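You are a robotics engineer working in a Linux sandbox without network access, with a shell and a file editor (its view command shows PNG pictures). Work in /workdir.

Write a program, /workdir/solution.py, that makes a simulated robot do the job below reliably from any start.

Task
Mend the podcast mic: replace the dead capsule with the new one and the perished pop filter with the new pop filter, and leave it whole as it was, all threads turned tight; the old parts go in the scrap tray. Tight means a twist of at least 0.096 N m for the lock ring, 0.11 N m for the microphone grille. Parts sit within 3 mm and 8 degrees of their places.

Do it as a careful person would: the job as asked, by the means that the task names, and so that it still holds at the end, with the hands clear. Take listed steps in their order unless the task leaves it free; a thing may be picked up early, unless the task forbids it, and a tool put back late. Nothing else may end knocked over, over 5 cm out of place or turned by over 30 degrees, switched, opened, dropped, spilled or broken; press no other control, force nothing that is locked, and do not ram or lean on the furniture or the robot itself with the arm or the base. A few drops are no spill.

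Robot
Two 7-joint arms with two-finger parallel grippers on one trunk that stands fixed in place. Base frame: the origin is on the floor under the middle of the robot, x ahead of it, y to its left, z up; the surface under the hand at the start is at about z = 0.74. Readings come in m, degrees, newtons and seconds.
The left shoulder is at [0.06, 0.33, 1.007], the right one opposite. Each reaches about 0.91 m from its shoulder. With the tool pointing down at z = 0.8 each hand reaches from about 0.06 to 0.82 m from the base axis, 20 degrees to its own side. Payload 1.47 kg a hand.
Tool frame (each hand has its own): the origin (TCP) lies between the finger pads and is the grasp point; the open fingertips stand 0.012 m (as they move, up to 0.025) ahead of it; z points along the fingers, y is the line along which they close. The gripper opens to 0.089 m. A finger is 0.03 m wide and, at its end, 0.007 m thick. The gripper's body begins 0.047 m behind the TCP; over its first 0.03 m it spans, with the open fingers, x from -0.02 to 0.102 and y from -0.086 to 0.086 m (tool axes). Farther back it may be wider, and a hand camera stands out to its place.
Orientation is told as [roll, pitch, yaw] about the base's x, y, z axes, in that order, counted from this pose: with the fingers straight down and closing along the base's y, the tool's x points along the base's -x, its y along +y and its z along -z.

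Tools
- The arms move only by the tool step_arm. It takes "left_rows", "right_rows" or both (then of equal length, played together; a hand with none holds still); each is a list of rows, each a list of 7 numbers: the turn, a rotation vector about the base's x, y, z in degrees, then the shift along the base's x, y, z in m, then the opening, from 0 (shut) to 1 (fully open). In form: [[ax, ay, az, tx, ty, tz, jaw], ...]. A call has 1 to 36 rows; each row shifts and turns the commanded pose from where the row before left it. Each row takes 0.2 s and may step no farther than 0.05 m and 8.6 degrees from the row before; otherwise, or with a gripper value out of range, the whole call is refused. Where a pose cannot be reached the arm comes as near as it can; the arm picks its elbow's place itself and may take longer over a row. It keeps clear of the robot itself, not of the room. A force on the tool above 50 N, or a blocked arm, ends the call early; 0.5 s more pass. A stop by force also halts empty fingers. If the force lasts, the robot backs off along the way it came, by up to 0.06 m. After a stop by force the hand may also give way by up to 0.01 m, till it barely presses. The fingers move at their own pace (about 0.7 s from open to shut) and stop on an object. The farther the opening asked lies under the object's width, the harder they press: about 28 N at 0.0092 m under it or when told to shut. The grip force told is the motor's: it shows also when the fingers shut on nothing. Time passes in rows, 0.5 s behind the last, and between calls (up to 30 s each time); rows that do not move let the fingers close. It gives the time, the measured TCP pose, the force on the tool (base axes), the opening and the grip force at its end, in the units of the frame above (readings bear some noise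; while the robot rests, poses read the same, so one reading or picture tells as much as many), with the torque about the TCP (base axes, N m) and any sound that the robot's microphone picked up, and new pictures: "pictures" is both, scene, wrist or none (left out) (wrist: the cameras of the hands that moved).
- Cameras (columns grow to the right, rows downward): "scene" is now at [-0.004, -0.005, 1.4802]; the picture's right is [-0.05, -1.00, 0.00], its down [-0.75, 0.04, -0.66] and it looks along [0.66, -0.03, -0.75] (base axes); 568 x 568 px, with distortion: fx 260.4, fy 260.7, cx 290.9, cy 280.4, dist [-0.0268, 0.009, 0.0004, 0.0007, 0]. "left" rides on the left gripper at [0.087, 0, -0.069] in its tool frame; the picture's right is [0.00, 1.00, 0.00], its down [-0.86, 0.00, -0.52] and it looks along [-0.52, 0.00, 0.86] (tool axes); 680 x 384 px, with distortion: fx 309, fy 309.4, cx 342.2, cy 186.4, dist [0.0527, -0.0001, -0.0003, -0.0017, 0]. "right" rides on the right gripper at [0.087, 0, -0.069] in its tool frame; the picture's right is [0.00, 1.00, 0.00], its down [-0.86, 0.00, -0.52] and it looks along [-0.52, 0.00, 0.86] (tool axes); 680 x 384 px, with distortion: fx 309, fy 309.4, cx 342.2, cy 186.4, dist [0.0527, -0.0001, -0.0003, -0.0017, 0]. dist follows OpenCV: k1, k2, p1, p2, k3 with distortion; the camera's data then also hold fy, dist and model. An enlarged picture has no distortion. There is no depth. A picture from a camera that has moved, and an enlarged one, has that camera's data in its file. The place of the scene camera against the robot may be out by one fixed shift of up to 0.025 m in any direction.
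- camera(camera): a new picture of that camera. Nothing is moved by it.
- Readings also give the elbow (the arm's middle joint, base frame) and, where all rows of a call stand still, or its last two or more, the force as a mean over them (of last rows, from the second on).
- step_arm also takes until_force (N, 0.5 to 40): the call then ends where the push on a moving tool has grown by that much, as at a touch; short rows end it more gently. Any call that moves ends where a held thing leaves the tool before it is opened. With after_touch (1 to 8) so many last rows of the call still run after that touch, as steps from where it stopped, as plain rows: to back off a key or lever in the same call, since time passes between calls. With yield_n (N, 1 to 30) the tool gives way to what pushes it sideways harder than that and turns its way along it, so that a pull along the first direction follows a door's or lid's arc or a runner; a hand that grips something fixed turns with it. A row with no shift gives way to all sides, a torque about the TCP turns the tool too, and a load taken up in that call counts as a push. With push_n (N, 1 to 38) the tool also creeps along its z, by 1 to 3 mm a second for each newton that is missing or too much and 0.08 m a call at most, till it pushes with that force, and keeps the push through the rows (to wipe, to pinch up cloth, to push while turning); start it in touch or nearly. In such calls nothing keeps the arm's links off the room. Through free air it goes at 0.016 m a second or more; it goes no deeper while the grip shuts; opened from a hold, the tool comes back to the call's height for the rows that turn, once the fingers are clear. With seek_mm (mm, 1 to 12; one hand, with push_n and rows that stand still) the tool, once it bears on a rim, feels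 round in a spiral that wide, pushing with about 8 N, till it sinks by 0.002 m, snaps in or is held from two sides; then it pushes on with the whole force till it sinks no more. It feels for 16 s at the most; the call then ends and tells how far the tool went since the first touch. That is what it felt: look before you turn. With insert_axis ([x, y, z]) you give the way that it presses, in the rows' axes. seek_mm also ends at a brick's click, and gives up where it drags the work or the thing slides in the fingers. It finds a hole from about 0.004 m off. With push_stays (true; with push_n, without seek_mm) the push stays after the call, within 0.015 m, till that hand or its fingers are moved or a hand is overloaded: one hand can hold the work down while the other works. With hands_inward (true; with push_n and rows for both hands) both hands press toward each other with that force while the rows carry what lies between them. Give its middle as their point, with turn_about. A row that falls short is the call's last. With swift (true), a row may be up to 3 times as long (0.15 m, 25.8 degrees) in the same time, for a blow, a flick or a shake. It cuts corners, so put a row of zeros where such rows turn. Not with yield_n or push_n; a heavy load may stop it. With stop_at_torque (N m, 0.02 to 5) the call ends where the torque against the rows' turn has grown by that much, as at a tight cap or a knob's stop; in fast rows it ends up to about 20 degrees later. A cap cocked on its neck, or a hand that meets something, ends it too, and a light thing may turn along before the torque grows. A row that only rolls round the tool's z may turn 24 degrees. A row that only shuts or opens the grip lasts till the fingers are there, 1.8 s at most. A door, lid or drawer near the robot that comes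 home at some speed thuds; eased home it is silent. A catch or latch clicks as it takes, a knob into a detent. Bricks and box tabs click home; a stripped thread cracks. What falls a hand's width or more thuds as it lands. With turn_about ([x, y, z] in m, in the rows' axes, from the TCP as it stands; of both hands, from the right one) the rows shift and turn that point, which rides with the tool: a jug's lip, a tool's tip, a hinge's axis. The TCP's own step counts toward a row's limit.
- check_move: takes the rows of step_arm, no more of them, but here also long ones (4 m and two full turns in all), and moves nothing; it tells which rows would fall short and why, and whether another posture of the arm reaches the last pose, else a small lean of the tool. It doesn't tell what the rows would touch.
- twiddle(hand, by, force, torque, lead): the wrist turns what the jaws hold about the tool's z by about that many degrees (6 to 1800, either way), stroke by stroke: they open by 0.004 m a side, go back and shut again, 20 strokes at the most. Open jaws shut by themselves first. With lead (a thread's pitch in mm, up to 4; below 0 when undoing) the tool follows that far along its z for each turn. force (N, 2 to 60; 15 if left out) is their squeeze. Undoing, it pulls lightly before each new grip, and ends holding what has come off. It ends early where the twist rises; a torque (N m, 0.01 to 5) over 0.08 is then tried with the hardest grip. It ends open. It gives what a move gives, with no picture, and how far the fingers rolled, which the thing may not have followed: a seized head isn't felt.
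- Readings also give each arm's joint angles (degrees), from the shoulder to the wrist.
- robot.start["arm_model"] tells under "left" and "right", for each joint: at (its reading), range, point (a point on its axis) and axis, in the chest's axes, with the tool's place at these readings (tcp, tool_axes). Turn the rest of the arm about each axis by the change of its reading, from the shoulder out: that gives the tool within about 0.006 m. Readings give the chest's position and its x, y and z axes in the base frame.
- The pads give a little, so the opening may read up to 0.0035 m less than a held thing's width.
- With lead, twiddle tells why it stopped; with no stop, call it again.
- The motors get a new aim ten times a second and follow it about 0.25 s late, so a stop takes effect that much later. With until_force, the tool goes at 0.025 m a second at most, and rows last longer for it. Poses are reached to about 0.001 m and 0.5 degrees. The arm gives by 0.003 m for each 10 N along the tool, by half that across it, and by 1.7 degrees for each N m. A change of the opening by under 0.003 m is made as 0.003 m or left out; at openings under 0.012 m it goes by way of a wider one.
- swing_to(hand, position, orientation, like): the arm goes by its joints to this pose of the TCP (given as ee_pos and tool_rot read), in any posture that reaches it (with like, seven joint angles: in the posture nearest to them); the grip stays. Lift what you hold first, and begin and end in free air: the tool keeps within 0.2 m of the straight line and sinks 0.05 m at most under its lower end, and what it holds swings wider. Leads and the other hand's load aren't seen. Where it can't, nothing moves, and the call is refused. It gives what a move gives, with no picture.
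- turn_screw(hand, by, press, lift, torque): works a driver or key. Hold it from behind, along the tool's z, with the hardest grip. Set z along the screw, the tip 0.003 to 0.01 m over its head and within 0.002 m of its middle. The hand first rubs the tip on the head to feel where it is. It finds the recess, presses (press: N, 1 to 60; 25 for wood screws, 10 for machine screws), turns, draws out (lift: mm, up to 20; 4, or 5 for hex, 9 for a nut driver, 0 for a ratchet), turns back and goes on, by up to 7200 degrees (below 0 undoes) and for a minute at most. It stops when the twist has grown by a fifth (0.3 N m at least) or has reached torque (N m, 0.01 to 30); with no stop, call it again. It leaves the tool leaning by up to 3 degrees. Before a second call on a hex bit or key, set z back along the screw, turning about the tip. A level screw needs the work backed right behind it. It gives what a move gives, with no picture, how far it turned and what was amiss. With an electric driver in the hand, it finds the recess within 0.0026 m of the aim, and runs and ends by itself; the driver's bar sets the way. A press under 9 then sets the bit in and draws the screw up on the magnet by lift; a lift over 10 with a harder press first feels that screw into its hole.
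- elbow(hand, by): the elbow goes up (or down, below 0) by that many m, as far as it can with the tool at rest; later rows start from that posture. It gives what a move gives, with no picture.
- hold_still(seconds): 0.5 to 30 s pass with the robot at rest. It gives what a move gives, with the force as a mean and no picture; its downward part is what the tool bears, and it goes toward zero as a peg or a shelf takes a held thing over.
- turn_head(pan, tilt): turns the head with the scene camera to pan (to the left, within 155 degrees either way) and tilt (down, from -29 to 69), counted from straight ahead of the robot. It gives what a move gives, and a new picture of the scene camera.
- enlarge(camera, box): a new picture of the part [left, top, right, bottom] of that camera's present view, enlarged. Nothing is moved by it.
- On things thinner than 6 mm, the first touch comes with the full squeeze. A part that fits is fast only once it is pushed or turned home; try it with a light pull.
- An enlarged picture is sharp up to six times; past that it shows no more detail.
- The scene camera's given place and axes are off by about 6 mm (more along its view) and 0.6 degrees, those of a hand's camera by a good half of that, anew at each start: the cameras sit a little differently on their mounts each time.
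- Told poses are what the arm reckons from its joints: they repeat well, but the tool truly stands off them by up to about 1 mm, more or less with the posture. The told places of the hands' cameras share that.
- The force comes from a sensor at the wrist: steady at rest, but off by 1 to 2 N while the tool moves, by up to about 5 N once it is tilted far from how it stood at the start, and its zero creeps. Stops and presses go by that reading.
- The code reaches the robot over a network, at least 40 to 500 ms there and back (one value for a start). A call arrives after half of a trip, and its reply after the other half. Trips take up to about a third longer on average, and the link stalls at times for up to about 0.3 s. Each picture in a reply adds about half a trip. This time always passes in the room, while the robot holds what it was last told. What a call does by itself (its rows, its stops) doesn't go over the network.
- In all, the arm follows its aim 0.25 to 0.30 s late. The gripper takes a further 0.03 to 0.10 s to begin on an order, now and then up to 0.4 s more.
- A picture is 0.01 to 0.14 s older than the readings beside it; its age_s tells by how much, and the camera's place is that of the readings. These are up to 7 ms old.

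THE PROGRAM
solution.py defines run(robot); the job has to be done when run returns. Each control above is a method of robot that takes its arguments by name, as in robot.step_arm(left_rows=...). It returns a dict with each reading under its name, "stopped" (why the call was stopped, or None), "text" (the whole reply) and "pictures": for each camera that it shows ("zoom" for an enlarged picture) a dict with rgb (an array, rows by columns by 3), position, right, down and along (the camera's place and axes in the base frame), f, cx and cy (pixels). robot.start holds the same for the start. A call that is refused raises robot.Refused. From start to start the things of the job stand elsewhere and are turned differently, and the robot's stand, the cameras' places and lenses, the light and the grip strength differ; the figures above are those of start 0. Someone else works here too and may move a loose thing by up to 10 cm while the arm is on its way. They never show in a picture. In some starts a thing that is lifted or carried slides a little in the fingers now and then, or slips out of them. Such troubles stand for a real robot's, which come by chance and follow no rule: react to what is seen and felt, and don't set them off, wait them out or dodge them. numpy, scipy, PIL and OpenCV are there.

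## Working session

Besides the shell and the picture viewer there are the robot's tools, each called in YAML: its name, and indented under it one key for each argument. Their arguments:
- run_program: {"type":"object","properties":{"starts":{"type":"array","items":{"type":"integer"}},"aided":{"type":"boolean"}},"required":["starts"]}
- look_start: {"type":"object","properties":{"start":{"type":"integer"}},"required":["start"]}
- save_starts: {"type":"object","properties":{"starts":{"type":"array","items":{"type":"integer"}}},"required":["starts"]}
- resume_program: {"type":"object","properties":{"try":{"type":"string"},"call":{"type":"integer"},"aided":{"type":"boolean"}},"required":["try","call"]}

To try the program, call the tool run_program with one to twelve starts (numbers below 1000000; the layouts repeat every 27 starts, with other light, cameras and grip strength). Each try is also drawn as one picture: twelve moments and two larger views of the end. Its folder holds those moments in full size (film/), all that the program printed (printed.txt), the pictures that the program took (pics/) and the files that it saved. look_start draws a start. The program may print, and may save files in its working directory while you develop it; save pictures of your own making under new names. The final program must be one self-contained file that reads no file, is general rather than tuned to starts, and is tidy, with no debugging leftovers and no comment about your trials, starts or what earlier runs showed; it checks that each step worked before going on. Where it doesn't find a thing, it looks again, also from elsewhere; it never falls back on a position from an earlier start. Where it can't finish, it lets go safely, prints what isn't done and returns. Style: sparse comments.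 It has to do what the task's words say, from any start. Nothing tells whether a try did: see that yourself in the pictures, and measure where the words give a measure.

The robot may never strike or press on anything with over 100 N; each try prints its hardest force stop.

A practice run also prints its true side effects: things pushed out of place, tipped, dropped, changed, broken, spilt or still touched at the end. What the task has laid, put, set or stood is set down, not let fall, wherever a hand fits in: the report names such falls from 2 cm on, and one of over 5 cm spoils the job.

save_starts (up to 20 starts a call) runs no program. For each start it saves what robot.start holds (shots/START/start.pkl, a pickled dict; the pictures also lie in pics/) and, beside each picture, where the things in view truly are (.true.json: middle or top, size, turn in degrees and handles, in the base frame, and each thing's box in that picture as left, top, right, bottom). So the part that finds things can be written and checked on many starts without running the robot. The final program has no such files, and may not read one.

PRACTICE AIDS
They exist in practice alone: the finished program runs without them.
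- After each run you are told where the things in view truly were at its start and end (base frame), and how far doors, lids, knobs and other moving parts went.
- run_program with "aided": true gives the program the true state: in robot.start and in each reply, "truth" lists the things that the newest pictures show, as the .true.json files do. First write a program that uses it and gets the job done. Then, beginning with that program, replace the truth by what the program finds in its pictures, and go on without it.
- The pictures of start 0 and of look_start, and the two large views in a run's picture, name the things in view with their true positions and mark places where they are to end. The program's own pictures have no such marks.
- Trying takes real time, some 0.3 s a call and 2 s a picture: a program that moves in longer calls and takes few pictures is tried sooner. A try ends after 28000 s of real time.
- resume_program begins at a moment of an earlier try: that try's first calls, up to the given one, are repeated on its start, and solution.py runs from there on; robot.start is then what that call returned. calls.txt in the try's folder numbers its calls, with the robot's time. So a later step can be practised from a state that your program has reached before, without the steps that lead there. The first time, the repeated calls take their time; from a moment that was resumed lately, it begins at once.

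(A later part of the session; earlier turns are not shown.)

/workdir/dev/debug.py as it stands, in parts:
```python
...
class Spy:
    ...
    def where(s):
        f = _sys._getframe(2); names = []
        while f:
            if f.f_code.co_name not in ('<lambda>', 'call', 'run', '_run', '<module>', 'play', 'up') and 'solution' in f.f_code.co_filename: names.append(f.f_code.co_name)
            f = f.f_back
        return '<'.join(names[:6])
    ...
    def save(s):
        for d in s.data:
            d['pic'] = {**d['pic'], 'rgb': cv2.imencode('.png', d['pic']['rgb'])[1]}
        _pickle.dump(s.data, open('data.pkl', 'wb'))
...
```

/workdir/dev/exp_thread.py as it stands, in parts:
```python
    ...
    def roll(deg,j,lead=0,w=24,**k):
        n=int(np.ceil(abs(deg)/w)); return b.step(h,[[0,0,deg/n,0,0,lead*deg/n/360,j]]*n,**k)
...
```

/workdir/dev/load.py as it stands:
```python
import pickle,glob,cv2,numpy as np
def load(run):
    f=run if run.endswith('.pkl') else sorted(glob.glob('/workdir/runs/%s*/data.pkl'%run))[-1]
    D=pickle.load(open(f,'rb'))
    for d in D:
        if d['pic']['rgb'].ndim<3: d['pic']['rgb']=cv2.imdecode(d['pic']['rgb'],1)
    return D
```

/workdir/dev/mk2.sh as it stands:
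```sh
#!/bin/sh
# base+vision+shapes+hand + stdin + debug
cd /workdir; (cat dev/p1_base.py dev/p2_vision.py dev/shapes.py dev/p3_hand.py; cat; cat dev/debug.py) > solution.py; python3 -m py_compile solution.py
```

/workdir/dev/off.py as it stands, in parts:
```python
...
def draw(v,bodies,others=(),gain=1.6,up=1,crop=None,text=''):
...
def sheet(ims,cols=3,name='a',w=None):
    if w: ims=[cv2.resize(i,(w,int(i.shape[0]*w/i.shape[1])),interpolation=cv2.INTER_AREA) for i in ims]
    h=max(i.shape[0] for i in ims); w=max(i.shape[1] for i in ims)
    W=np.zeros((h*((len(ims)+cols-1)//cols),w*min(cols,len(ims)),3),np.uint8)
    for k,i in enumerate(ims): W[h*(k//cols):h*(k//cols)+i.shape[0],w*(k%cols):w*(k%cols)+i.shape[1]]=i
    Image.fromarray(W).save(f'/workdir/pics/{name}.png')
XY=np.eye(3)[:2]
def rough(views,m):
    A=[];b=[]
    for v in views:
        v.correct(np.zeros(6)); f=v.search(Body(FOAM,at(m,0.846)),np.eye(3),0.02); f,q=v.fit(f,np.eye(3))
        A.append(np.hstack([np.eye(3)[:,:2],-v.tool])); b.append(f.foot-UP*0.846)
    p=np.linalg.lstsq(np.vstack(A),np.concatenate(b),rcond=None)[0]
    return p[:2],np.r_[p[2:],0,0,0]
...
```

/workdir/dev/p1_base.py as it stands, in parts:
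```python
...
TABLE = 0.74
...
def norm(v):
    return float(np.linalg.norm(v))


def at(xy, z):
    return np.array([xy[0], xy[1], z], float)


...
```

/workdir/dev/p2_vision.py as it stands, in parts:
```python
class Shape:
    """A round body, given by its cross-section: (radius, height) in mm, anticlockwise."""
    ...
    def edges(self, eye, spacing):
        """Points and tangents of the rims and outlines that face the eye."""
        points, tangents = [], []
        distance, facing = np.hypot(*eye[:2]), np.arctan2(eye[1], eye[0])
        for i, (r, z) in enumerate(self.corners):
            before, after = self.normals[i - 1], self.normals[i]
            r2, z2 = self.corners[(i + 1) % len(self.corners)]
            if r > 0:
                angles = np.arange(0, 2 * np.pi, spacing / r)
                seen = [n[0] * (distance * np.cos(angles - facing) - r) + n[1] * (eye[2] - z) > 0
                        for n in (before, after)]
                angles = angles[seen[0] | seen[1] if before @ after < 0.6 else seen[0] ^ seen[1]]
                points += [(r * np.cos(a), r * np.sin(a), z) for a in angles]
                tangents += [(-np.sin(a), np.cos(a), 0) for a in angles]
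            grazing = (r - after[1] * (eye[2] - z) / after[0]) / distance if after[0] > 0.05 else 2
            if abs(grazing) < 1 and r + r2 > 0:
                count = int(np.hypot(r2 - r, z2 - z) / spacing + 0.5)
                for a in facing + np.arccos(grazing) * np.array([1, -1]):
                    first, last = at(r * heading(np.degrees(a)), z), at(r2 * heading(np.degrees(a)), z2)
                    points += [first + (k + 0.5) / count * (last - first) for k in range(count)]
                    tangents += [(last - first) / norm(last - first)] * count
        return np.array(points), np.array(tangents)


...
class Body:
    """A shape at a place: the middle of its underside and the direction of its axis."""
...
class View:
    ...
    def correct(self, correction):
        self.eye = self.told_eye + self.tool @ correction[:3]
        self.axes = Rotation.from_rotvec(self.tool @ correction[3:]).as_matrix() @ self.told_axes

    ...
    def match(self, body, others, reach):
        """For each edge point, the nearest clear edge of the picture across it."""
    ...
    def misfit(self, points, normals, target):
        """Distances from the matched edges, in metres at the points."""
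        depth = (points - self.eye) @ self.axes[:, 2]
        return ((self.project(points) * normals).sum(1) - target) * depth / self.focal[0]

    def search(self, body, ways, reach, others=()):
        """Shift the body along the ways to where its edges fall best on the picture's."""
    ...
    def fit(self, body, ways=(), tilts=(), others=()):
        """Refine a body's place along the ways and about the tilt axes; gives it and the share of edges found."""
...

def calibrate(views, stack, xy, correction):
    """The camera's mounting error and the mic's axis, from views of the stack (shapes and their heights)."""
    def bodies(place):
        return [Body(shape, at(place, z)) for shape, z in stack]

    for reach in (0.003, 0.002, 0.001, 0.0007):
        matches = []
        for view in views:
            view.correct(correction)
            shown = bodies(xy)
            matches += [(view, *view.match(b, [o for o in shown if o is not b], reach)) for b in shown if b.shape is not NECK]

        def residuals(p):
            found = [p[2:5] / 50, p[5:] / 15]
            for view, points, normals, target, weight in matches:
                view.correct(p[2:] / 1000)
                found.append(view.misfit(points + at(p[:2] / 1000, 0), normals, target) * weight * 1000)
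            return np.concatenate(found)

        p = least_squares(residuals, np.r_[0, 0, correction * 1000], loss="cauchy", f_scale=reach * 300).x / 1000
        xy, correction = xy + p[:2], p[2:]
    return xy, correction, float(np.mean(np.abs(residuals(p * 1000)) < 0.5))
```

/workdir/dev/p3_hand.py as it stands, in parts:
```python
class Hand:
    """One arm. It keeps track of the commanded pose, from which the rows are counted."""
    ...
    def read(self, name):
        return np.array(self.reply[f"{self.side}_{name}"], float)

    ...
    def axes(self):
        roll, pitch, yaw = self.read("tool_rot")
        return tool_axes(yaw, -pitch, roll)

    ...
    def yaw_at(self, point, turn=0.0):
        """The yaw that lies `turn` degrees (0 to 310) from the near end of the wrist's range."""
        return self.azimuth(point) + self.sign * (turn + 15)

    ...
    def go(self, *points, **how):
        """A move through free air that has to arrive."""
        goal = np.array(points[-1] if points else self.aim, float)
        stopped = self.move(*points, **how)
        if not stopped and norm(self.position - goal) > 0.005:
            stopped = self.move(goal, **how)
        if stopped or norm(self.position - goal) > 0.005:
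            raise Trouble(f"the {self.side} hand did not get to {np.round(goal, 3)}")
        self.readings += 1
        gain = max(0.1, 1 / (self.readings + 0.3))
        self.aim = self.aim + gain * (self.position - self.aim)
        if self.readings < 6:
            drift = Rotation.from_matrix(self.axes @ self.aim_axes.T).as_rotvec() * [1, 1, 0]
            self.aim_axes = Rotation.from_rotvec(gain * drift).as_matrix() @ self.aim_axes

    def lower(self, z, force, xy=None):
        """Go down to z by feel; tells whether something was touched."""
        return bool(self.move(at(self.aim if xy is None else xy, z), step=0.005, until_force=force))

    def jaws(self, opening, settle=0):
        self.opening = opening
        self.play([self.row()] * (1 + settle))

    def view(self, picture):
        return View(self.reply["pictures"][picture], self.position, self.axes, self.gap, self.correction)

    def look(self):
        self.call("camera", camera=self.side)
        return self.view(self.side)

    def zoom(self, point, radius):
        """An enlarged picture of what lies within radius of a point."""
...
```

View /workdir/pics/a.png

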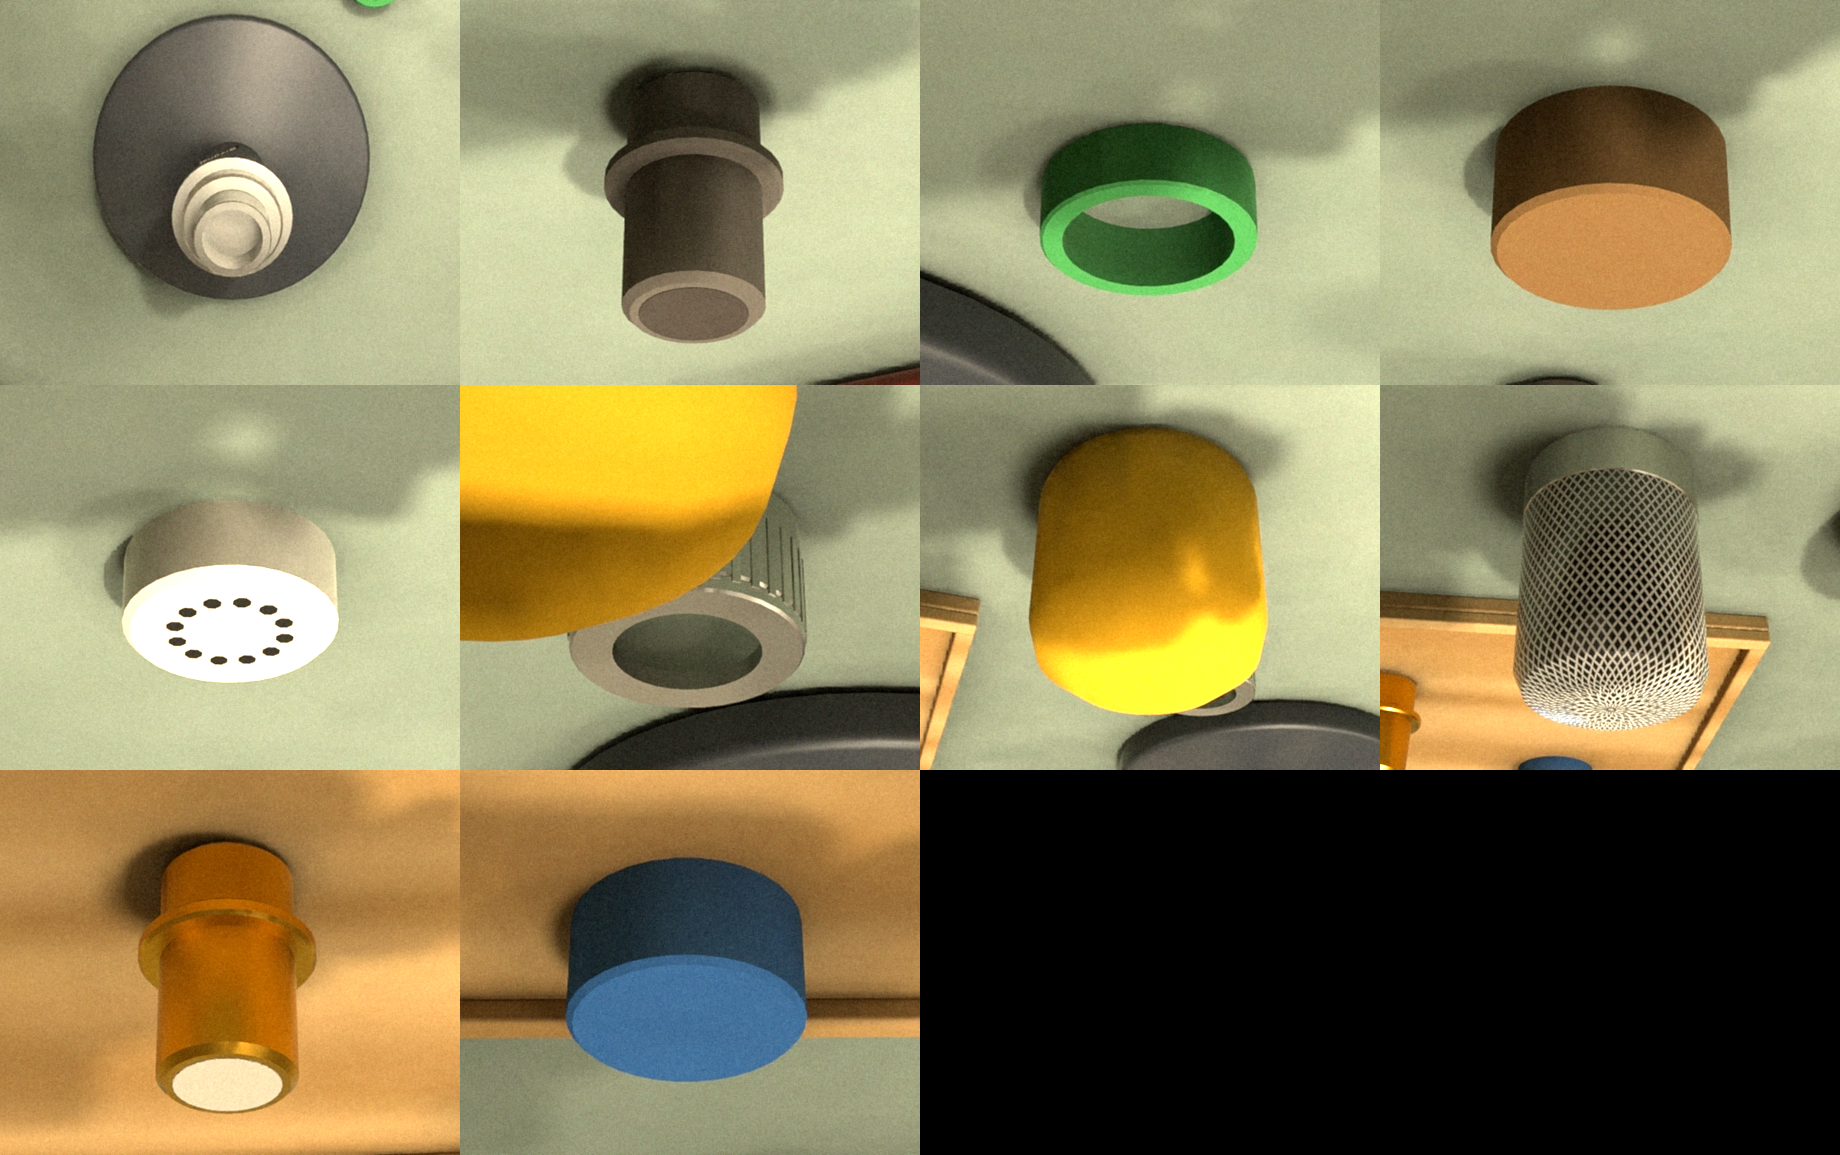

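```bash
cd /workdir; python3 - <<'EOF'
s=open('dev/p2_vision.py').read()
s=s.replace('''                angles = angles[seen[0] | seen[1] if before @ after < 0.6 else seen[0] ^ seen[1]]
''','''                crease = before @ after < (0.8 if max(abs(before[0]), abs(after[0])) > 0.97 else 0.5)
                angles = angles[seen[0] | seen[1] if crease else seen[0] ^ seen[1]]
''')
open('dev/p2_vision.py','w').write(s)
s=open('dev/p3_hand.py').read()
old=s[s.index("        self.readings += 1"):s.index("    def lower")]
s=s.replace(old,'''        drift = Rotation.from_matrix(self.axes @ self.aim_axes.T).as_rotvec() * [1, 1, 0]
        if norm(self.position - self.aim) > 0.0015 or norm(drift) > 0.009:
            self.readings = 0
        self.readings += 1
        gain = max(0.12, 1 / (self.readings + 0.3))
        self.aim = self.aim + gain * (self.position - self.aim)
        self.aim_axes = Rotation.from_rotvec(gain * drift).as_matrix() @ self.aim_axes

''')
open('dev/p3_hand.py','w').write(s)
EOF
cat > dev/shapes.py <<'EOF'


STAND = Shape((0, 0), (66, 0), (66, 9), (0, 14))
NECK = Shape((0, 0), (14, 0), (14, 50), (22.5, 70), (22.5, 86), (0, 86))
HEAD = Shape((0, -16), (22.5, 0), (19, 0), (19, 6), (18, 7), (14, 7), (14, 23), (13, 24), (11, 24), (11, 10), (0, 10))
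FOAM = Shape((0, 0), (27.6, 0), (29, 2.5), (29, 38), (27.2, 46), (22, 52.5), (12, 56), (0, 57))
GRILLE = Shape((0, 0), (23.5, 0), (23.5, 12), (23.4, 52), (22, 59), (17, 64), (8, 66.5), (0, 67), blur=0.001)
FILTER = Shape((0, 0), (18, 0), (18, 16.8), (16.8, 18), (0, 18))
LOCK = Shape((14.5, 0), (17.4, 0), (17.4, 20), (16.4, 21), (11.3, 21), (11.3, 18), (14.5, 18))
DAMPER = Shape((11, 0), (14, 0), (14, 8.3), (13.3, 9), (11, 9))
CAP = Shape((0, 0), (13.5, 0), (13.5, 8.8), (12.3, 10), (0, 10))
CAPSULE = Shape((0, 0), (10.5, 0), (10.5, 14), (14, 14), (14, 16.5), (10.5, 16.5), (10.5, 36.5), (9, 38), (0, 38))
EOF
cat > /tmp/t4.py <<'EOF'
exec(open('/workdir/dev/off.py').read())
from scipy.sparse import lil_matrix
D=load('026'); T=D[-1]['all']
S=dict(STAND=STAND,HEAD=HEAD,FOAM=FOAM,GRILLE=GRILLE,FILTER=FILTER,LOCK=LOCK,DAMPER=DAMPER,CAP=CAP,CAPSULE=CAPSULE); S0={k:v.corners.copy() for k,v in S.items()}
O={'mic':('podcast mic',[('STAND',.74),('HEAD',.826)]),'old capsule':('dead capsule',[('CAPSULE',.74)]),'damper':('damping ring',[('DAMPER',.74)]),'old filter':('perished pop filter',[('FILTER',.74)]),'cap':('resonator cap',[('CAP',.74)]),'lock':('lock ring',[('LOCK',.74)]),'foam':('foam windshield',[('FOAM',.74)]),'grille':('microphone grille',[('GRILLE',.74)]),'new capsule':('new capsule',[('CAPSULE',.746)]),'new filter':('new pop filter',[('FILTER',.746)])}
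XYs={k:np.array(T[v[0]]['centre'][:2]) for k,v in O.items()}
I=[i for i,d in enumerate(D) if d['tag'] in O]; V={i:view(D[i]) for i in I}; dv={i:np.zeros(6) for i in I}
# rough
c=np.zeros(6); A=[];b=[]
for i in (3,4,5,6):
    f=V[i].search(Body(STAND,at(XYs['mic'],.74)),np.eye(3),0.02,[Body(HEAD,at(XYs['mic'],.826))]); A.append(-V[i].tool); b.append(f.foot-at(XYs['mic'],.74))
c[:3]=np.linalg.lstsq(np.vstack(A),np.concatenate(b),rcond=None)[0]; print(c*1000)
def allb(): return {(k,n):Body(S[n],at(XYs[k],z)) for k in O for n,z in O[k][1]}
for it,reach in enumerate((0.004,0.003,0.002,0.0015,0.001,0.001,0.0007,0.0007)):
    M=[]; B=allb()
    for i in I:
        v=V[i]; v.correct(c+dv[i]); k=D[i]['tag']
        if it==0 and k!='mic': continue
        for n,z in O[k][1]:
            b=B[k,n]; oth=[o for o in B.values() if o is not b and norm((o.foot-b.foot)[:2])<0.1]+([Body(NECK,b.foot)] if n=='STAND' else [])
            if it in(1,2) and k!='mic': b2=v.search(b,XY,0.004,oth)
            else: b2=b
            P,N,Tg,W=v.match(b2,oth,max(reach,1.5*b.shape.blur)); L=P-b2.foot; r=np.hypot(L[:,0],L[:,1]); rz=np.c_[r,L[:,2]]; C=b.shape.corners; E=np.roll(C,-1,0)-C
            t=np.clip(((rz[:,None]-C)*E).sum(2)/(E*E).sum(1),0,1); j=np.linalg.norm(C+t[...,None]*E-rz[:,None],axis=2).argmin(1)
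            M.append((i,k,n,z,L[:,:2]/r[:,None],j,t[np.arange(len(j)),j],N,Tg,W))
    def pack(): return np.r_[c,np.concatenate(list(XYs.values())),np.concatenate([dv[i] for i in I]),np.concatenate([S[n].corners.ravel() for n in S])]*1000
    def unpack(p):
        p=p/1000; o=6; xy={}; d={}; C={}
        for k in XYs: xy[k]=p[o:o+2]; o+=2
        for i in I: d[i]=p[o:o+6]; o+=6
        for n in S: m=S[n].corners.size; C[n]=p[o:o+m].reshape(-1,2); o+=m
        return p[:6],xy,d,C
    def res(p):
        cc,xy,d,C=unpack(p); R=[cc*10]
        for i,k,n,z,U,j,t,N,Tg,W in M:
            V[i].correct(cc+d[i]); rz=C[n][j]*(1-t[:,None])+np.roll(C[n],-1,0)[j]*t[:,None]
            R.append(V[i].misfit(np.c_[xy[k]+U*rz[:,:1],z+rz[:,1]],N,Tg)*W*1000)
        R+=[d[i]*1000*np.r_[3,3,3,2,2,2] for i in I]
        for n in S:
            w=np.where(S0[n]==0,30,0.3 if it>2 else 10); R.append(((C[n]-S0[n])*1000*w).ravel()); R.append(((np.roll(C[n]-S0[n],1,0)-(C[n]-S0[n]))*1000*(np.abs(np.roll(S0[n],1,0)-S0[n])<0.0016)*1.5).ravel())
        return np.concatenate(R)
    p=pack()
    for gn in range(3):
        r=res(p)
        if gn==0: J=np.array([(res(p+0.01*e)-r)/0.01 for e in np.eye(len(p))]).T
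        w=1/np.sqrt(1+(r/(reach*300))**2); nm=sum(len(m[-1]) for m in M); w[6+nm:]=1
        p=p-np.linalg.solve((J.T*w**2)@J+1e-4*np.eye(len(p)),(J.T*w**2)@r)
    c,XYs,dv,C=unpack(p)
    for n in S: S[n]=Shape(*np.where(S0[n]==0,0,C[n])*1000,blur=S[n].blur)
    print(it,c*1000,np.median(np.abs(res(p)[6:6+nm])))
for n in S: print(n,np.round(S[n].corners*1000,1).tolist())
for k in XYs: print(k,(XYs[k]-T[O[k][0]]['centre'][:2])*1000,end='; ')
print(np.std([dv[i] for i in I],0)*1000)
B=allb(); ims=[]
for i in (7,11,12,18,23,28,33,34,37,39,42,44,47,49,52,3):
    k=D[i]['tag']; V[i].correct(c+dv[i]); ims.append(draw(V[i],[B[k,n] for n,z in O[k][1]][::-1],gain=1.3,up=2,crop=0.07 if i in(11,3) else 1.45*max(B[k,O[k][1][-1][0]].shape.radius,B[k,O[k][1][-1][0]].shape.height*.62)))
sheet(ims,4); np.save('/tmp/c26.npy',c)
EOF
time python3 /tmp/t4.py
```

```text
[0.01 0.01 6.5  0.   0.   0.  ]
0 [-1.22  0.4   6.2   0.19  4.2   2.01] 0.28117779803225273
1 [-0.99  0.4   5.74  0.67  4.33  0.32] 0.11706569302518763
2 [-1.16  0.29  5.71  0.67  4.99 -0.91] 0.1055543590228765
3 [-0.87  0.28  5.87  0.68  2.41 -1.35] 0.06431741150104298
4 [-0.85  0.2   5.76  0.8   2.51 -2.47] 0.055975183509095486
5 [-0.84  0.15  5.71  0.77  2.57 -2.94] 0.05491780845141023
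6 [-0.97  0.08  5.71  0.87  3.12 -3.85] 0.05246536032227786
7 [-0.97  0.07  5.71  0.83  3.13 -3.89] 0.05286870437465351
STAND [[0.0, 0.0], [65.4, 0.0], [65.8, 9.9], [0.0, 14.0]]
HEAD [[0.0, -16.0], [23.6, 0.0], [19.4, 0.0], [19.3, 6.7], [18.3, 8.0], [14.1, 8.4], [13.8, 23.9], [12.8, 24.4], [11.0, 24.0], [11.0, 9.9], [0.0, 9.9]]
FOAM [[0.0, 0.0], [27.4, 0.0], [28.8, 3.8], [28.9, 39.3], [26.4, 48.6], [21.6, 53.0], [12.0, 56.0], [0.0, 57.0]]
GRILLE [[0.0, 0.0], [23.2, 0.0], [23.0, 12.1], [22.8, 51.2], [21.2, 62.8], [17.2, 64.6], [8.0, 66.5], [0.0, 67.0]]
FILTER [[0.0, 0.0], [17.9, 0.0], [18.0, 16.9], [16.8, 18.0], [0.0, 18.0]]
LOCK [[14.6, 0.0], [17.3, 0.0], [17.5, 20.6], [16.6, 21.4], [11.1, 21.1], [11.2, 17.9], [14.6, 17.9]]
DAMPER [[10.9, 0.0], [13.7, 0.0], [13.8, 8.4], [13.1, 9.0], [10.9, 8.9]]
CAP [[0.0, 0.0], [13.4, 0.0], [13.5, 9.5], [12.3, 10.7], [0.0, 10.7]]
CAPSULE [[0.0, 0.0], [10.0, 0.0], [10.2, 14.2], [13.6, 14.3], [13.8, 16.1], [10.5, 16.8], [10.4, 36.4], [8.8, 37.7], [0.0, 37.7]]
mic [-0.41  0.54]; old capsule [-0.65  0.51]; damper [-0.31  0.2 ]; old filter [-0.54  0.33]; cap [-1.09  0.25]; lock [-0.93 -0.23]; foam [-1.01  0.3 ]; grille [-0.63  0.18]; new capsule [-0.69  0.03]; new filter [-0.97  0.18]; [0.1  0.09 0.05 0.04 0.05 0.02]
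real	0m35.380s
user	0m37.161s
sys	0m1.087s
```

View /workdir/pics/a.png

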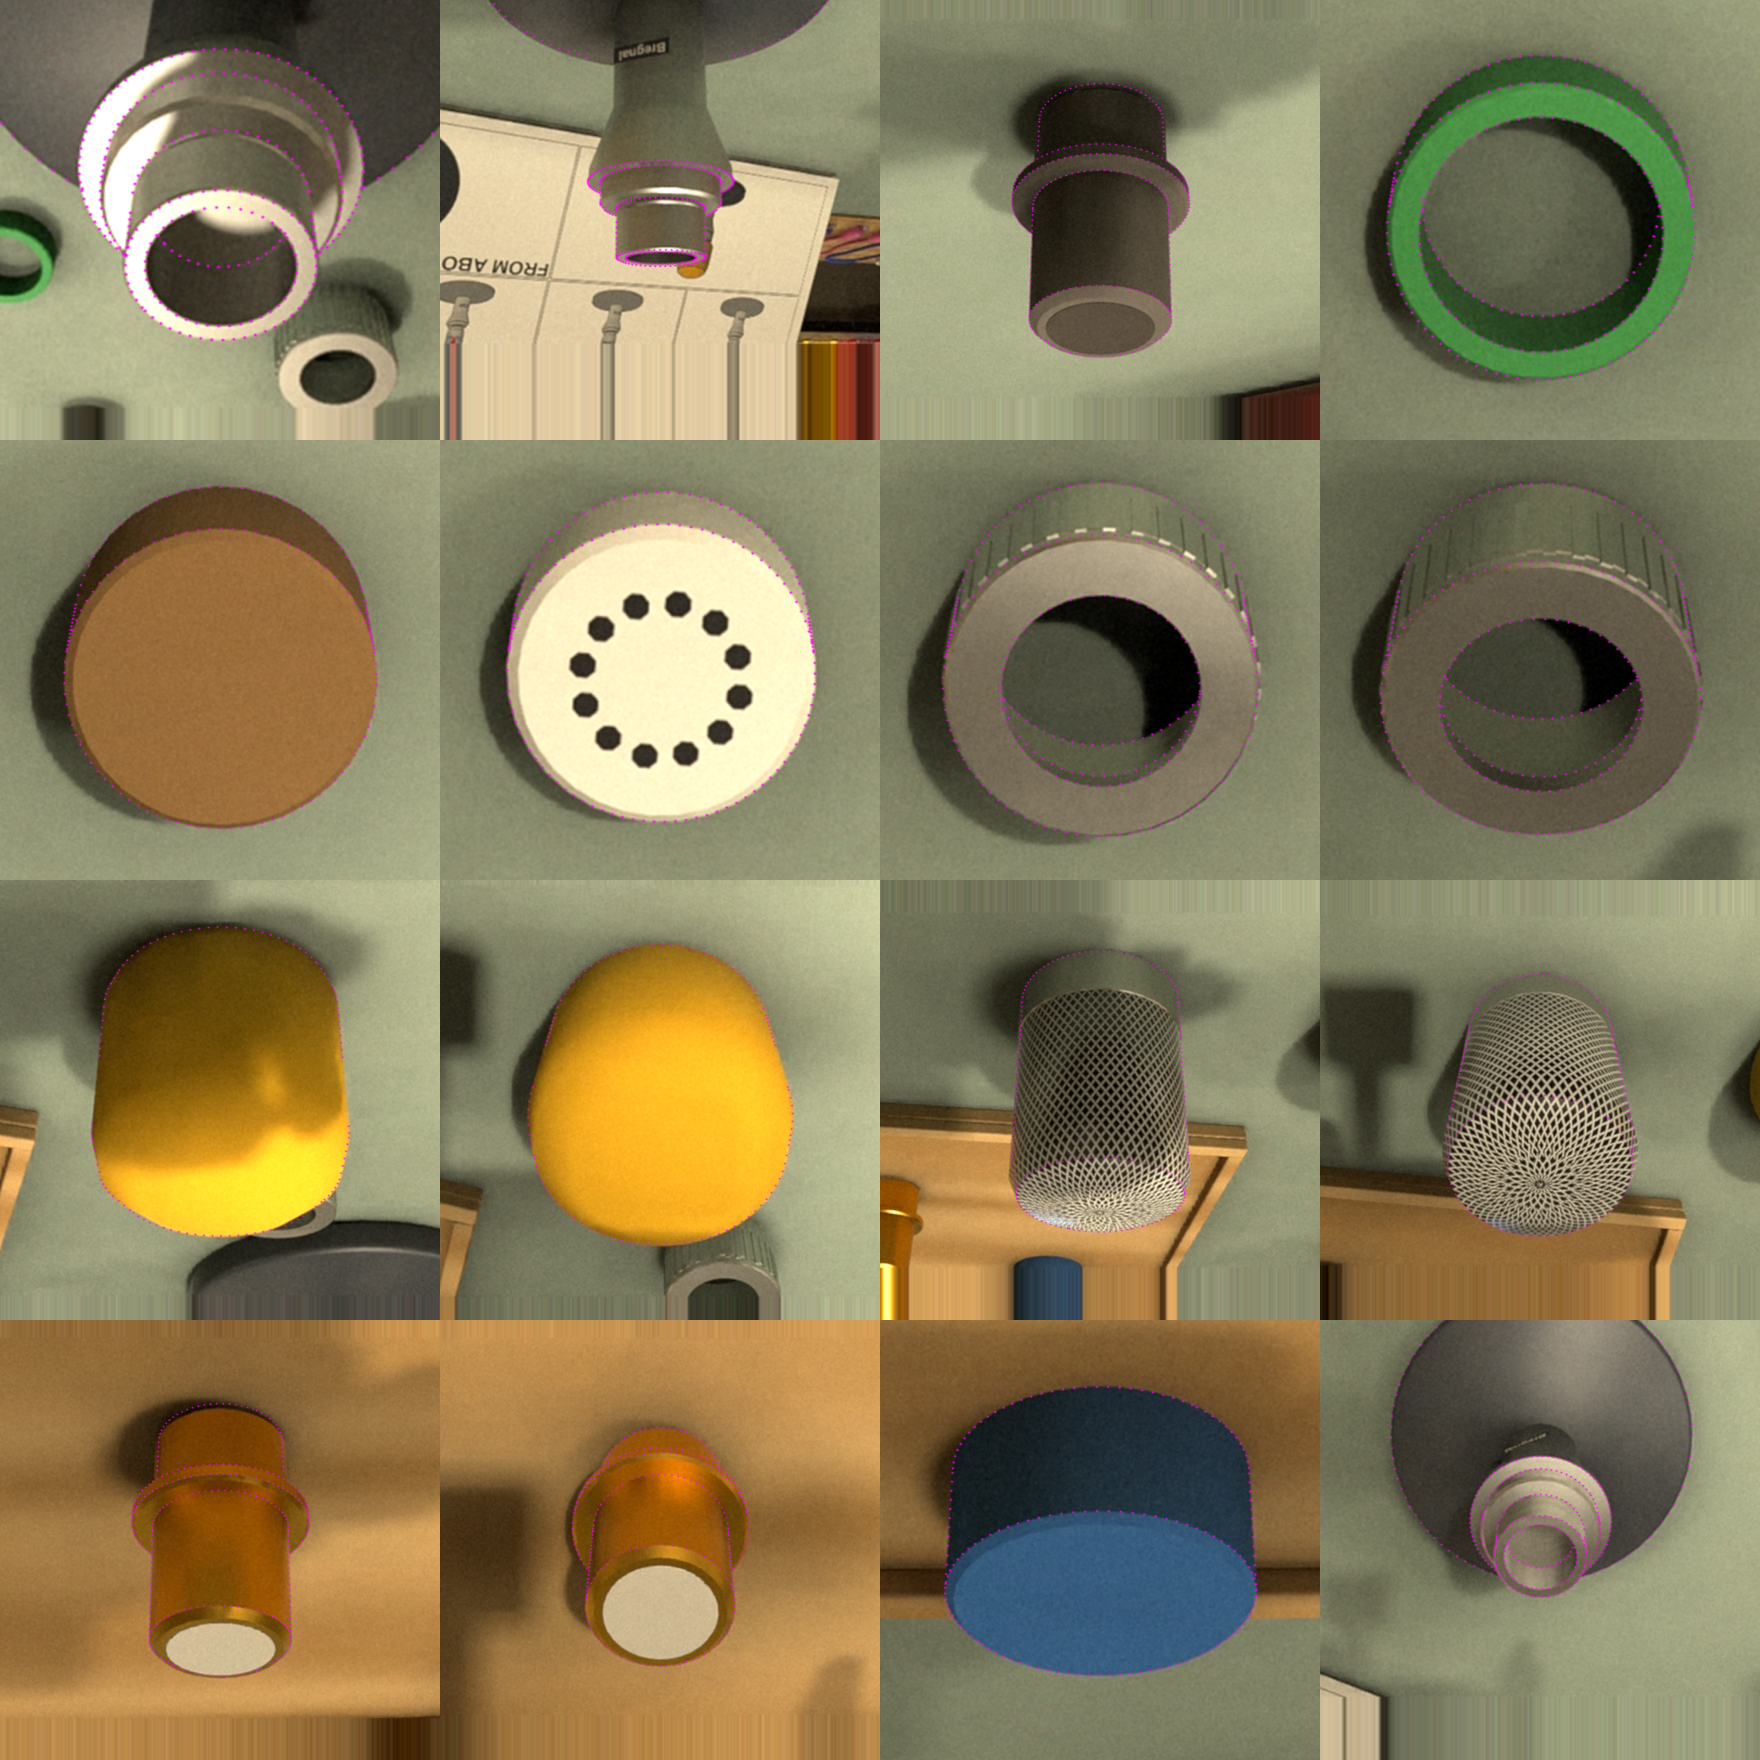

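```bash
cd /workdir; cat > dev/shapes.py <<'EOF'


STAND = Shape((0, 0), (65.5, 0), (65.8, 9.9), (0, 14))
NECK = Shape((0, 0), (14.5, 0), (14.5, 58), (23.6, 86), (0, 86))
HEAD = Shape((11, -9), (23.6, 0), (19.4, 0), (19.3, 6.8), (18.3, 8), (14, 8), (13.9, 23.6), (13, 24.3), (11, 24.1))
FOAM = Shape((0, 0), (27.4, 0), (28.8, 3.8), (28.9, 39.3), (26.4, 48.6), (21.6, 53), (12, 56), (0, 57))
GRILLE = Shape((0, 0), (23.2, 0), (23.2, 12), (22.8, 12.1), (22.8, 56), (21.3, 62), (17.5, 65), (8, 66.7), (0, 67),
               blur=0.001)
FILTER = Shape((0, 0), (17.9, 0), (18, 16.9), (16.8, 18), (0, 18))
LOCK = Shape((14.6, 0), (17.3, 0), (17.5, 20.4), (16.6, 21.2), (11.1, 21.1), (11.2, 17.9), (14.6, 17.9))
DAMPER = Shape((10.9, 0), (13.7, 0), (13.8, 8.4), (13.1, 9), (10.9, 9))
CAP = Shape((0, 0), (13.4, 0), (13.5, 9.5), (12.3, 10.6), (0, 10.6))
CAPSULE = Shape((0, 0), (9.2, 0), (10.4, 1.2), (10.4, 14.2), (13.7, 14.2), (13.8, 16.3), (10.5, 16.6), (10.5, 36.3),
                (8.8, 37.7), (8.3, 37.7), (8.3, 37.6), (0, 37.6))
EOF
python3 - <<'EOF'
s=open('/workdir/dev/p2_vision.py').read()
s=s[:s.index("def calibrate(")]+'''def calibrate(views, bodies, correction, trust=0.001):
    """The camera's mounting error, and the bodies' places anew, from views that show them."""
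    for reach in (0.003, 0.002, 0.001, 0.0007):
        matches = []
        for view in views:
            view.correct(correction)
            for i, body in enumerate(bodies):
                others = [b for b in bodies if b is not body] + [Body(NECK, at(body.foot, TABLE))]
                matches.append((view, at([0, 0], 0), i, *view.match(body, others, reach)))

        def residuals(p):
            shifts = p[6:].reshape(-1, 2)
            found = [p[:3] / 50, p[3:6] / 15, p[6:] * trust]
            for view, _, i, points, normals, target, weight in matches:
                view.correct(p[:6] / 1000)
                found.append(view.misfit(points + at(shifts[i] / 1000, 0), normals, target) * weight * 1000)
            return np.concatenate(found)

        first = np.r_[correction * 1000, np.zeros(2 * len(bodies))]
        solution = least_squares(residuals, first, loss="cauchy", f_scale=reach * 300)
        correction, shifts = solution.x[:6] / 1000, solution.x[6:].reshape(-1, 2) / 1000
        bodies = [Body(b.shape, b.foot + at(shift, 0)) for b, shift in zip(bodies, shifts)]
    return correction, bodies, float(np.mean(np.abs(solution.fun) < 0.5))
'''
s=s.replace("(view, at([0, 0], 0), i,","(view, i,").replace("for view, _, i,","for view, i,")
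open('/workdir/dev/p2_vision.py','w').write(s)
EOF
cat > /tmp/t2.py <<'EOF'
exec(open('/workdir/dev/off.py').read())
D=load('026'); c0=np.load('/tmp/c26.npy'); m=np.array([.6166,.0275])
for I in ((3,4,5,6),(3,4,5),(7,8,9)):
    c,B,q=calibrate([view(D[i]) for i in I],[Body(STAND,at(m,.74)),Body(HEAD,at(m,.826))],c0); print(I,c*1000,[b.foot[:2]*1000 for b in B],q)
SH={'foam':(FOAM,.047,'foam windshield'),'grille':(GRILLE,.049,'microphone grille'),'old filter':(FILTER,.0275,'perished pop filter'),'lock':(LOCK,.028,'lock ring'),'damper':(DAMPER,.0265,'damping ring')}
ims=[]
for s in (1,5,7):
    D=load(f'022_start{s}'); m=np.array(D[0]['all']['podcast mic']['centre'][:2])
    V=[view(D[i]) for i in (6,8,10)]
    xy,c=rough(V,m); c,B,q=calibrate(V,[Body(STAND,at(xy,.74)),Body(FOAM,at(xy,.846))],c); print(s,c*1000,[(b.foot[:2]-m)*1000 for b in B],q)
    for i,d in enumerate(D):
        w=d['tag'].split(' ',1)
        if w[0] in('gripped','pulled','carried'):
            sh,over,tn=SH[w[1].replace(' zoom','')]
            if 'zoom' not in w[1] and w[0]!='carried': continue
            v=view(d,c); x,y,z=v.tool.T; b0=Body(sh,v.tcp+z*over,-z); b=v.search(b0,[x,z],0.015); b,q=v.fit(b,[x,y,z],[y,x])
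            t=d['truth'].get(tn); 
            print('   ',d['tag'],(b.middle-b0.middle)@v.tool*1000,'tilt',np.degrees(b.axis@v.tool)[:2],round(q,2),'truth',(np.array(t['centre'])-b0.middle)@v.tool*1000 if t else '',t and t['tilt'])
            if s==7 and w[0]!='carried' : ims.append(draw(v,[b],gain=2.,up=2,crop=1.6*max(sh.radius,sh.height*.55),text=d['tag']))
sheet(ims,5,w=360)
EOF
python3 /tmp/t2.py
```

```text
(3, 4, 5, 6) [-1.18  0.53  5.68  0.57  3.22  2.28] [array([616.51,  27.51]), array([616.53,  27.54])] 0.959375
(3, 4, 5) [-1.23  0.4   5.67  0.96  3.21  0.82] [array([616.43,  27.43]), array([616.49,  27.45])] 0.9684123025768911
(7, 8, 9) [-1.08  0.41  5.67  0.41  3.38  0.02] [array([616.68,  27.43]), array([616.63,  27.47])] 0.9860335195530726
1 [ 4.07 -1.53  1.3  -0.4  -8.08  0.17] [array([-0.47,  0.28]), array([-0.26,  0.54])] 0.9578125
    gripped foam zoom [0.4  0.19 0.88] tilt [4.38 2.02] 0.75 truth [-0.62 -0.68 -0.2 ] 0
    pulled foam zoom [ 4.57 -0.92 12.55] tilt [ 6.72 -2.49] 0.42 truth [ 0.22 -1.37 58.81] 0
5 [ 1.74 -2.23 -3.4  -5.22 -2.58 -0.18] [array([-0.38, -0.01]), array([-0.2 , -0.01])] 0.9715639810426541
    gripped foam zoom [ 1.11 -0.43  1.73] tilt [ 2.97 -3.59] 0.69 truth [0.44 0.48 0.4 ] 0
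    pulled foam zoom [-2.85  0.49 11.7 ] tilt [-0.87  6.56] 0.7 truth [-1.37 -0.5   9.79] 2
    carried foam [-3.93 -0.29 15.16] tilt [-3.98 -7.11] 0.62 truth [-2.05 -0.06 12.19] 1
    gripped grille zoom [-0.39 -0.43  1.18] tilt [-1.12  0.23] 0.84 truth [-0.04 -0.45  1.1 ] 0
    pulled grille zoom [-0.39  0.14  1.09] tilt [-1.   0.4] 0.86 truth [-0.57  0.4   1.3 ] 0
7 [-7.18 -4.27  9.44 -0.55 -1.3  -0.76] [array([ 1.33, -1.38]), array([ 1.3 , -1.35])] 0.9869281045751634
    gripped foam zoom [-3.92 -0.43  7.43] tilt [-2.69  1.87] 0.81 truth [ 0.59  0.49 -0.  ] 0
    pulled foam zoom [-1.81 -1.86 15.18] tilt [ 0.35 -6.58] 0.67 truth [-1.71  0.09 14.1 ] 1
    carried foam [-9.93  2.21  9.78] tilt [-5.62  8.25] 0.3 truth [-6.07  1.92 17.18] 15
    gripped grille zoom [-4.99  0.15 11.17] tilt [0.72 0.77] 0.57 truth [ 0.41 -0.2   2.  ] 0
    pulled grille zoom [-4.02 -0.02  7.6 ] tilt [-3.36 -0.38] 0.73 truth [0.28 0.26 2.4 ] 0
    carried grille [-0.98 -1.3   2.42] tilt [-0.98  0.33] 0.86 truth [ 0.97 -0.36  1.91] 0
    gripped old filter zoom [-0.67 -0.61  0.32] tilt [0.2  1.03] 0.86 truth [-0.1  -0.18 -0.6 ] 0
    pulled old filter zoom [ 0.6  -0.58 -0.53] tilt [-0.13  0.44] 0.76 truth [ 0.62  0.17 -0.  ] 0
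    carried old filter [-1.58 -1.42  2.02] tilt [0.21 0.44] 0.87 truth [1.04 0.01 0.19] 0
    gripped lock zoom [-2.5  -1.13  2.8 ] tilt [-0.54 -0.12] 0.72 truth [-0.16 -0.03  0.9 ] 0
    pulled lock zoom [-0.49 -1.66  0.41] tilt [-0.03  0.04] 0.96 truth [-0.43 -0.38  1.1 ] 0
    carried lock [-0.74 -1.58  1.64] tilt [0.16 0.14] 0.92 truth [-0.08 -0.07  1.2 ] 0
    gripped damper zoom [-7.17  0.01 -4.56] tilt [-1.45 -3.96] 0.69 truth [0.88 0.26 0.1 ] 0
    pulled damper zoom [-0.26 -1.13 -0.01] tilt [ 0.18 -0.02] 0.98 truth [ 0.21  0.49 -0.2 ] 0
```

```bash
cd /workdir; sed -n '28,44p' runs/022_start7/calls.txt | tr '\n' ';'; python3 - <<'EOF'
import sys; sys.path.insert(0,'dev')
EOF
dev/mk2.sh <<'EOF'


def run(robot):
    h=Hand(robot,'right'); m=np.array([0.5513,-0.0384])
    h.opening=0.089; h.go(at(h.aim,0.96))
    def shot(tag,p,r):
        h.zoom(p,r); robot.data[-1]['tag']=tag
    for turn in (0,90,180,270,180,90,0):
        h.go(at(m,0.95),yaw=h.yaw_at(m,turn),settle=2); shot('mic',at(m,0.79),0.085); h.look(); robot.data[-1]['tag']='wide'
    h.opening=0.057; h.go(at(m,0.875))
    for turn in (0,45,90,135,180,225,270,310,180,90,0):
        h.go(at(m,0.875),yaw=h.yaw_at(m,turn),settle=2); p0=h.position; f0=h.read('ft_force'); shot('open',at(m,0.85),0.07)
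        h.jaws(0.040,2); y=h.axes[:,1]
        print(turn,'free %.2f'%((p0-at(m,0))@y*1000),'gripped %.2f'%((h.position-at(m,0))@y*1000),'F %.1f'%((h.read('ft_force')-f0)@y),h.gap,np.round(y[:2],2)); shot('grip',at(m,0.85),0.07)
        h.jaws(0.057)
    h.go(at(m,0.95),settle=2); shot('mic',at(m,0.79),0.085)
EOF
```

```text
28 29.7 s enlarge;29 32.4 s step_arm;30 32.6 s camera;31 34.7 s step_arm;32 35.9 s step_arm;33 37.1 s step_arm;34 38.5 s step_arm;35 38.7 s camera;36 42.2 s step_arm;37 42.5 s camera;38 42.8 s enlarge;39 44.7 s step_arm;40 48.3 s step_arm;41 50.4 s step_arm;42 53.8 s step_arm;43 55.4 s step_arm;44 59.7 s step_arm;
```

resume_program:
  try: "022_start7"
  call: 38
  aided: true

```text
start 7: the program ran to its end; ended at 133 s after 81 calls; force stops 0; side effects: none; picture: runs/027_start7/film.png
truly, at the start (base frame, m): podcast mic middle [0.55, -0.037, 0.795], turned -31.0 degrees; new capsule middle [0.541, -0.384, 0.765], turned 51.0 degrees; new pop filter middle [0.63, -0.312, 0.755], turned 66.0 degrees; foam windshield middle [0.55, -0.037, 0.875], turned -31.0 degrees; microphone grille middle [0.55, -0.037, 0.86], turned -31.0 degrees; scrap top [0.563, 0.213, 0.744], turned -69.0 degrees; scrap tray middle [0.563, 0.213, 0.752], turned -69.0 degrees; spares board middle [0.612, -0.35, 0.745], turned -105.0 degrees
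truly, at the end (base frame, m): podcast mic middle [0.551, -0.036, 0.795], turned -27.0 degrees; new capsule middle [0.541, -0.384, 0.765], turned 51.0 degrees; new pop filter middle [0.63, -0.312, 0.755], turned 66.0 degrees; foam windshield middle [0.487, -0.156, 0.768], turned -34.0 degrees; microphone grille middle [0.551, -0.036, 0.86], turned -26.0 degrees; scrap top [0.563, 0.213, 0.744], turned -69.0 degrees; scrap tray middle [0.563, 0.213, 0.752], turned -69.0 degrees; microphone leaflet middle [0.893, -0.097, 0.873], turned -86.0 degrees; spares board middle [0.612, -0.35, 0.745], turned -105.0 degrees; red tour t-shirt middle [0.6, 0.651, 0.781], its own corners (two of the hem, then the upper outer ends) [[0.464, 0.695, 0.742], [0.6, 0.669, 0.741], [0.514, 0.574, 0.743], [0.53, 0.729, 0.741]], the middle of its top edge [0.739, 0.642, 0.749], 13% lying open
0 free 1.76 gripped 4.01 F 3.8 0.0452 [-0.28  0.96]
45 free 6.29 gripped 7.89 F 6.1 0.0464 [0.49 0.87]
90 free 0.18 gripped 0.69 F 0.3 0.0452 [0.96 0.27]
135 free -1.48 gripped -2.92 F -2.4 0.0464 [ 0.87 -0.49]
180 free -4.69 gripped -6.81 F -3.1 0.0452 [ 0.28 -0.96]
225 free -3.09 gripped -4.87 F -5.6 0.0464 [-0.49 -0.87]
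270 free -2.99 gripped -3.50 F -2.6 0.0452 [-0.96 -0.27]
310 free 0.03 gripped 1.15 F 2.7 0.0464 [-0.91  0.41]
180 free -3.12 gripped -5.21 F -2.7 0.0452 [ 0.28 -0.96]
90 free 1.18 gripped 1.73 F 2.6 0.0452 [0.96 0.27]
0 free 5.01 gripped 6.73 F 3.2 0.0452 [-0.28  0.96]
t 133 calls 82 cpu 1
```

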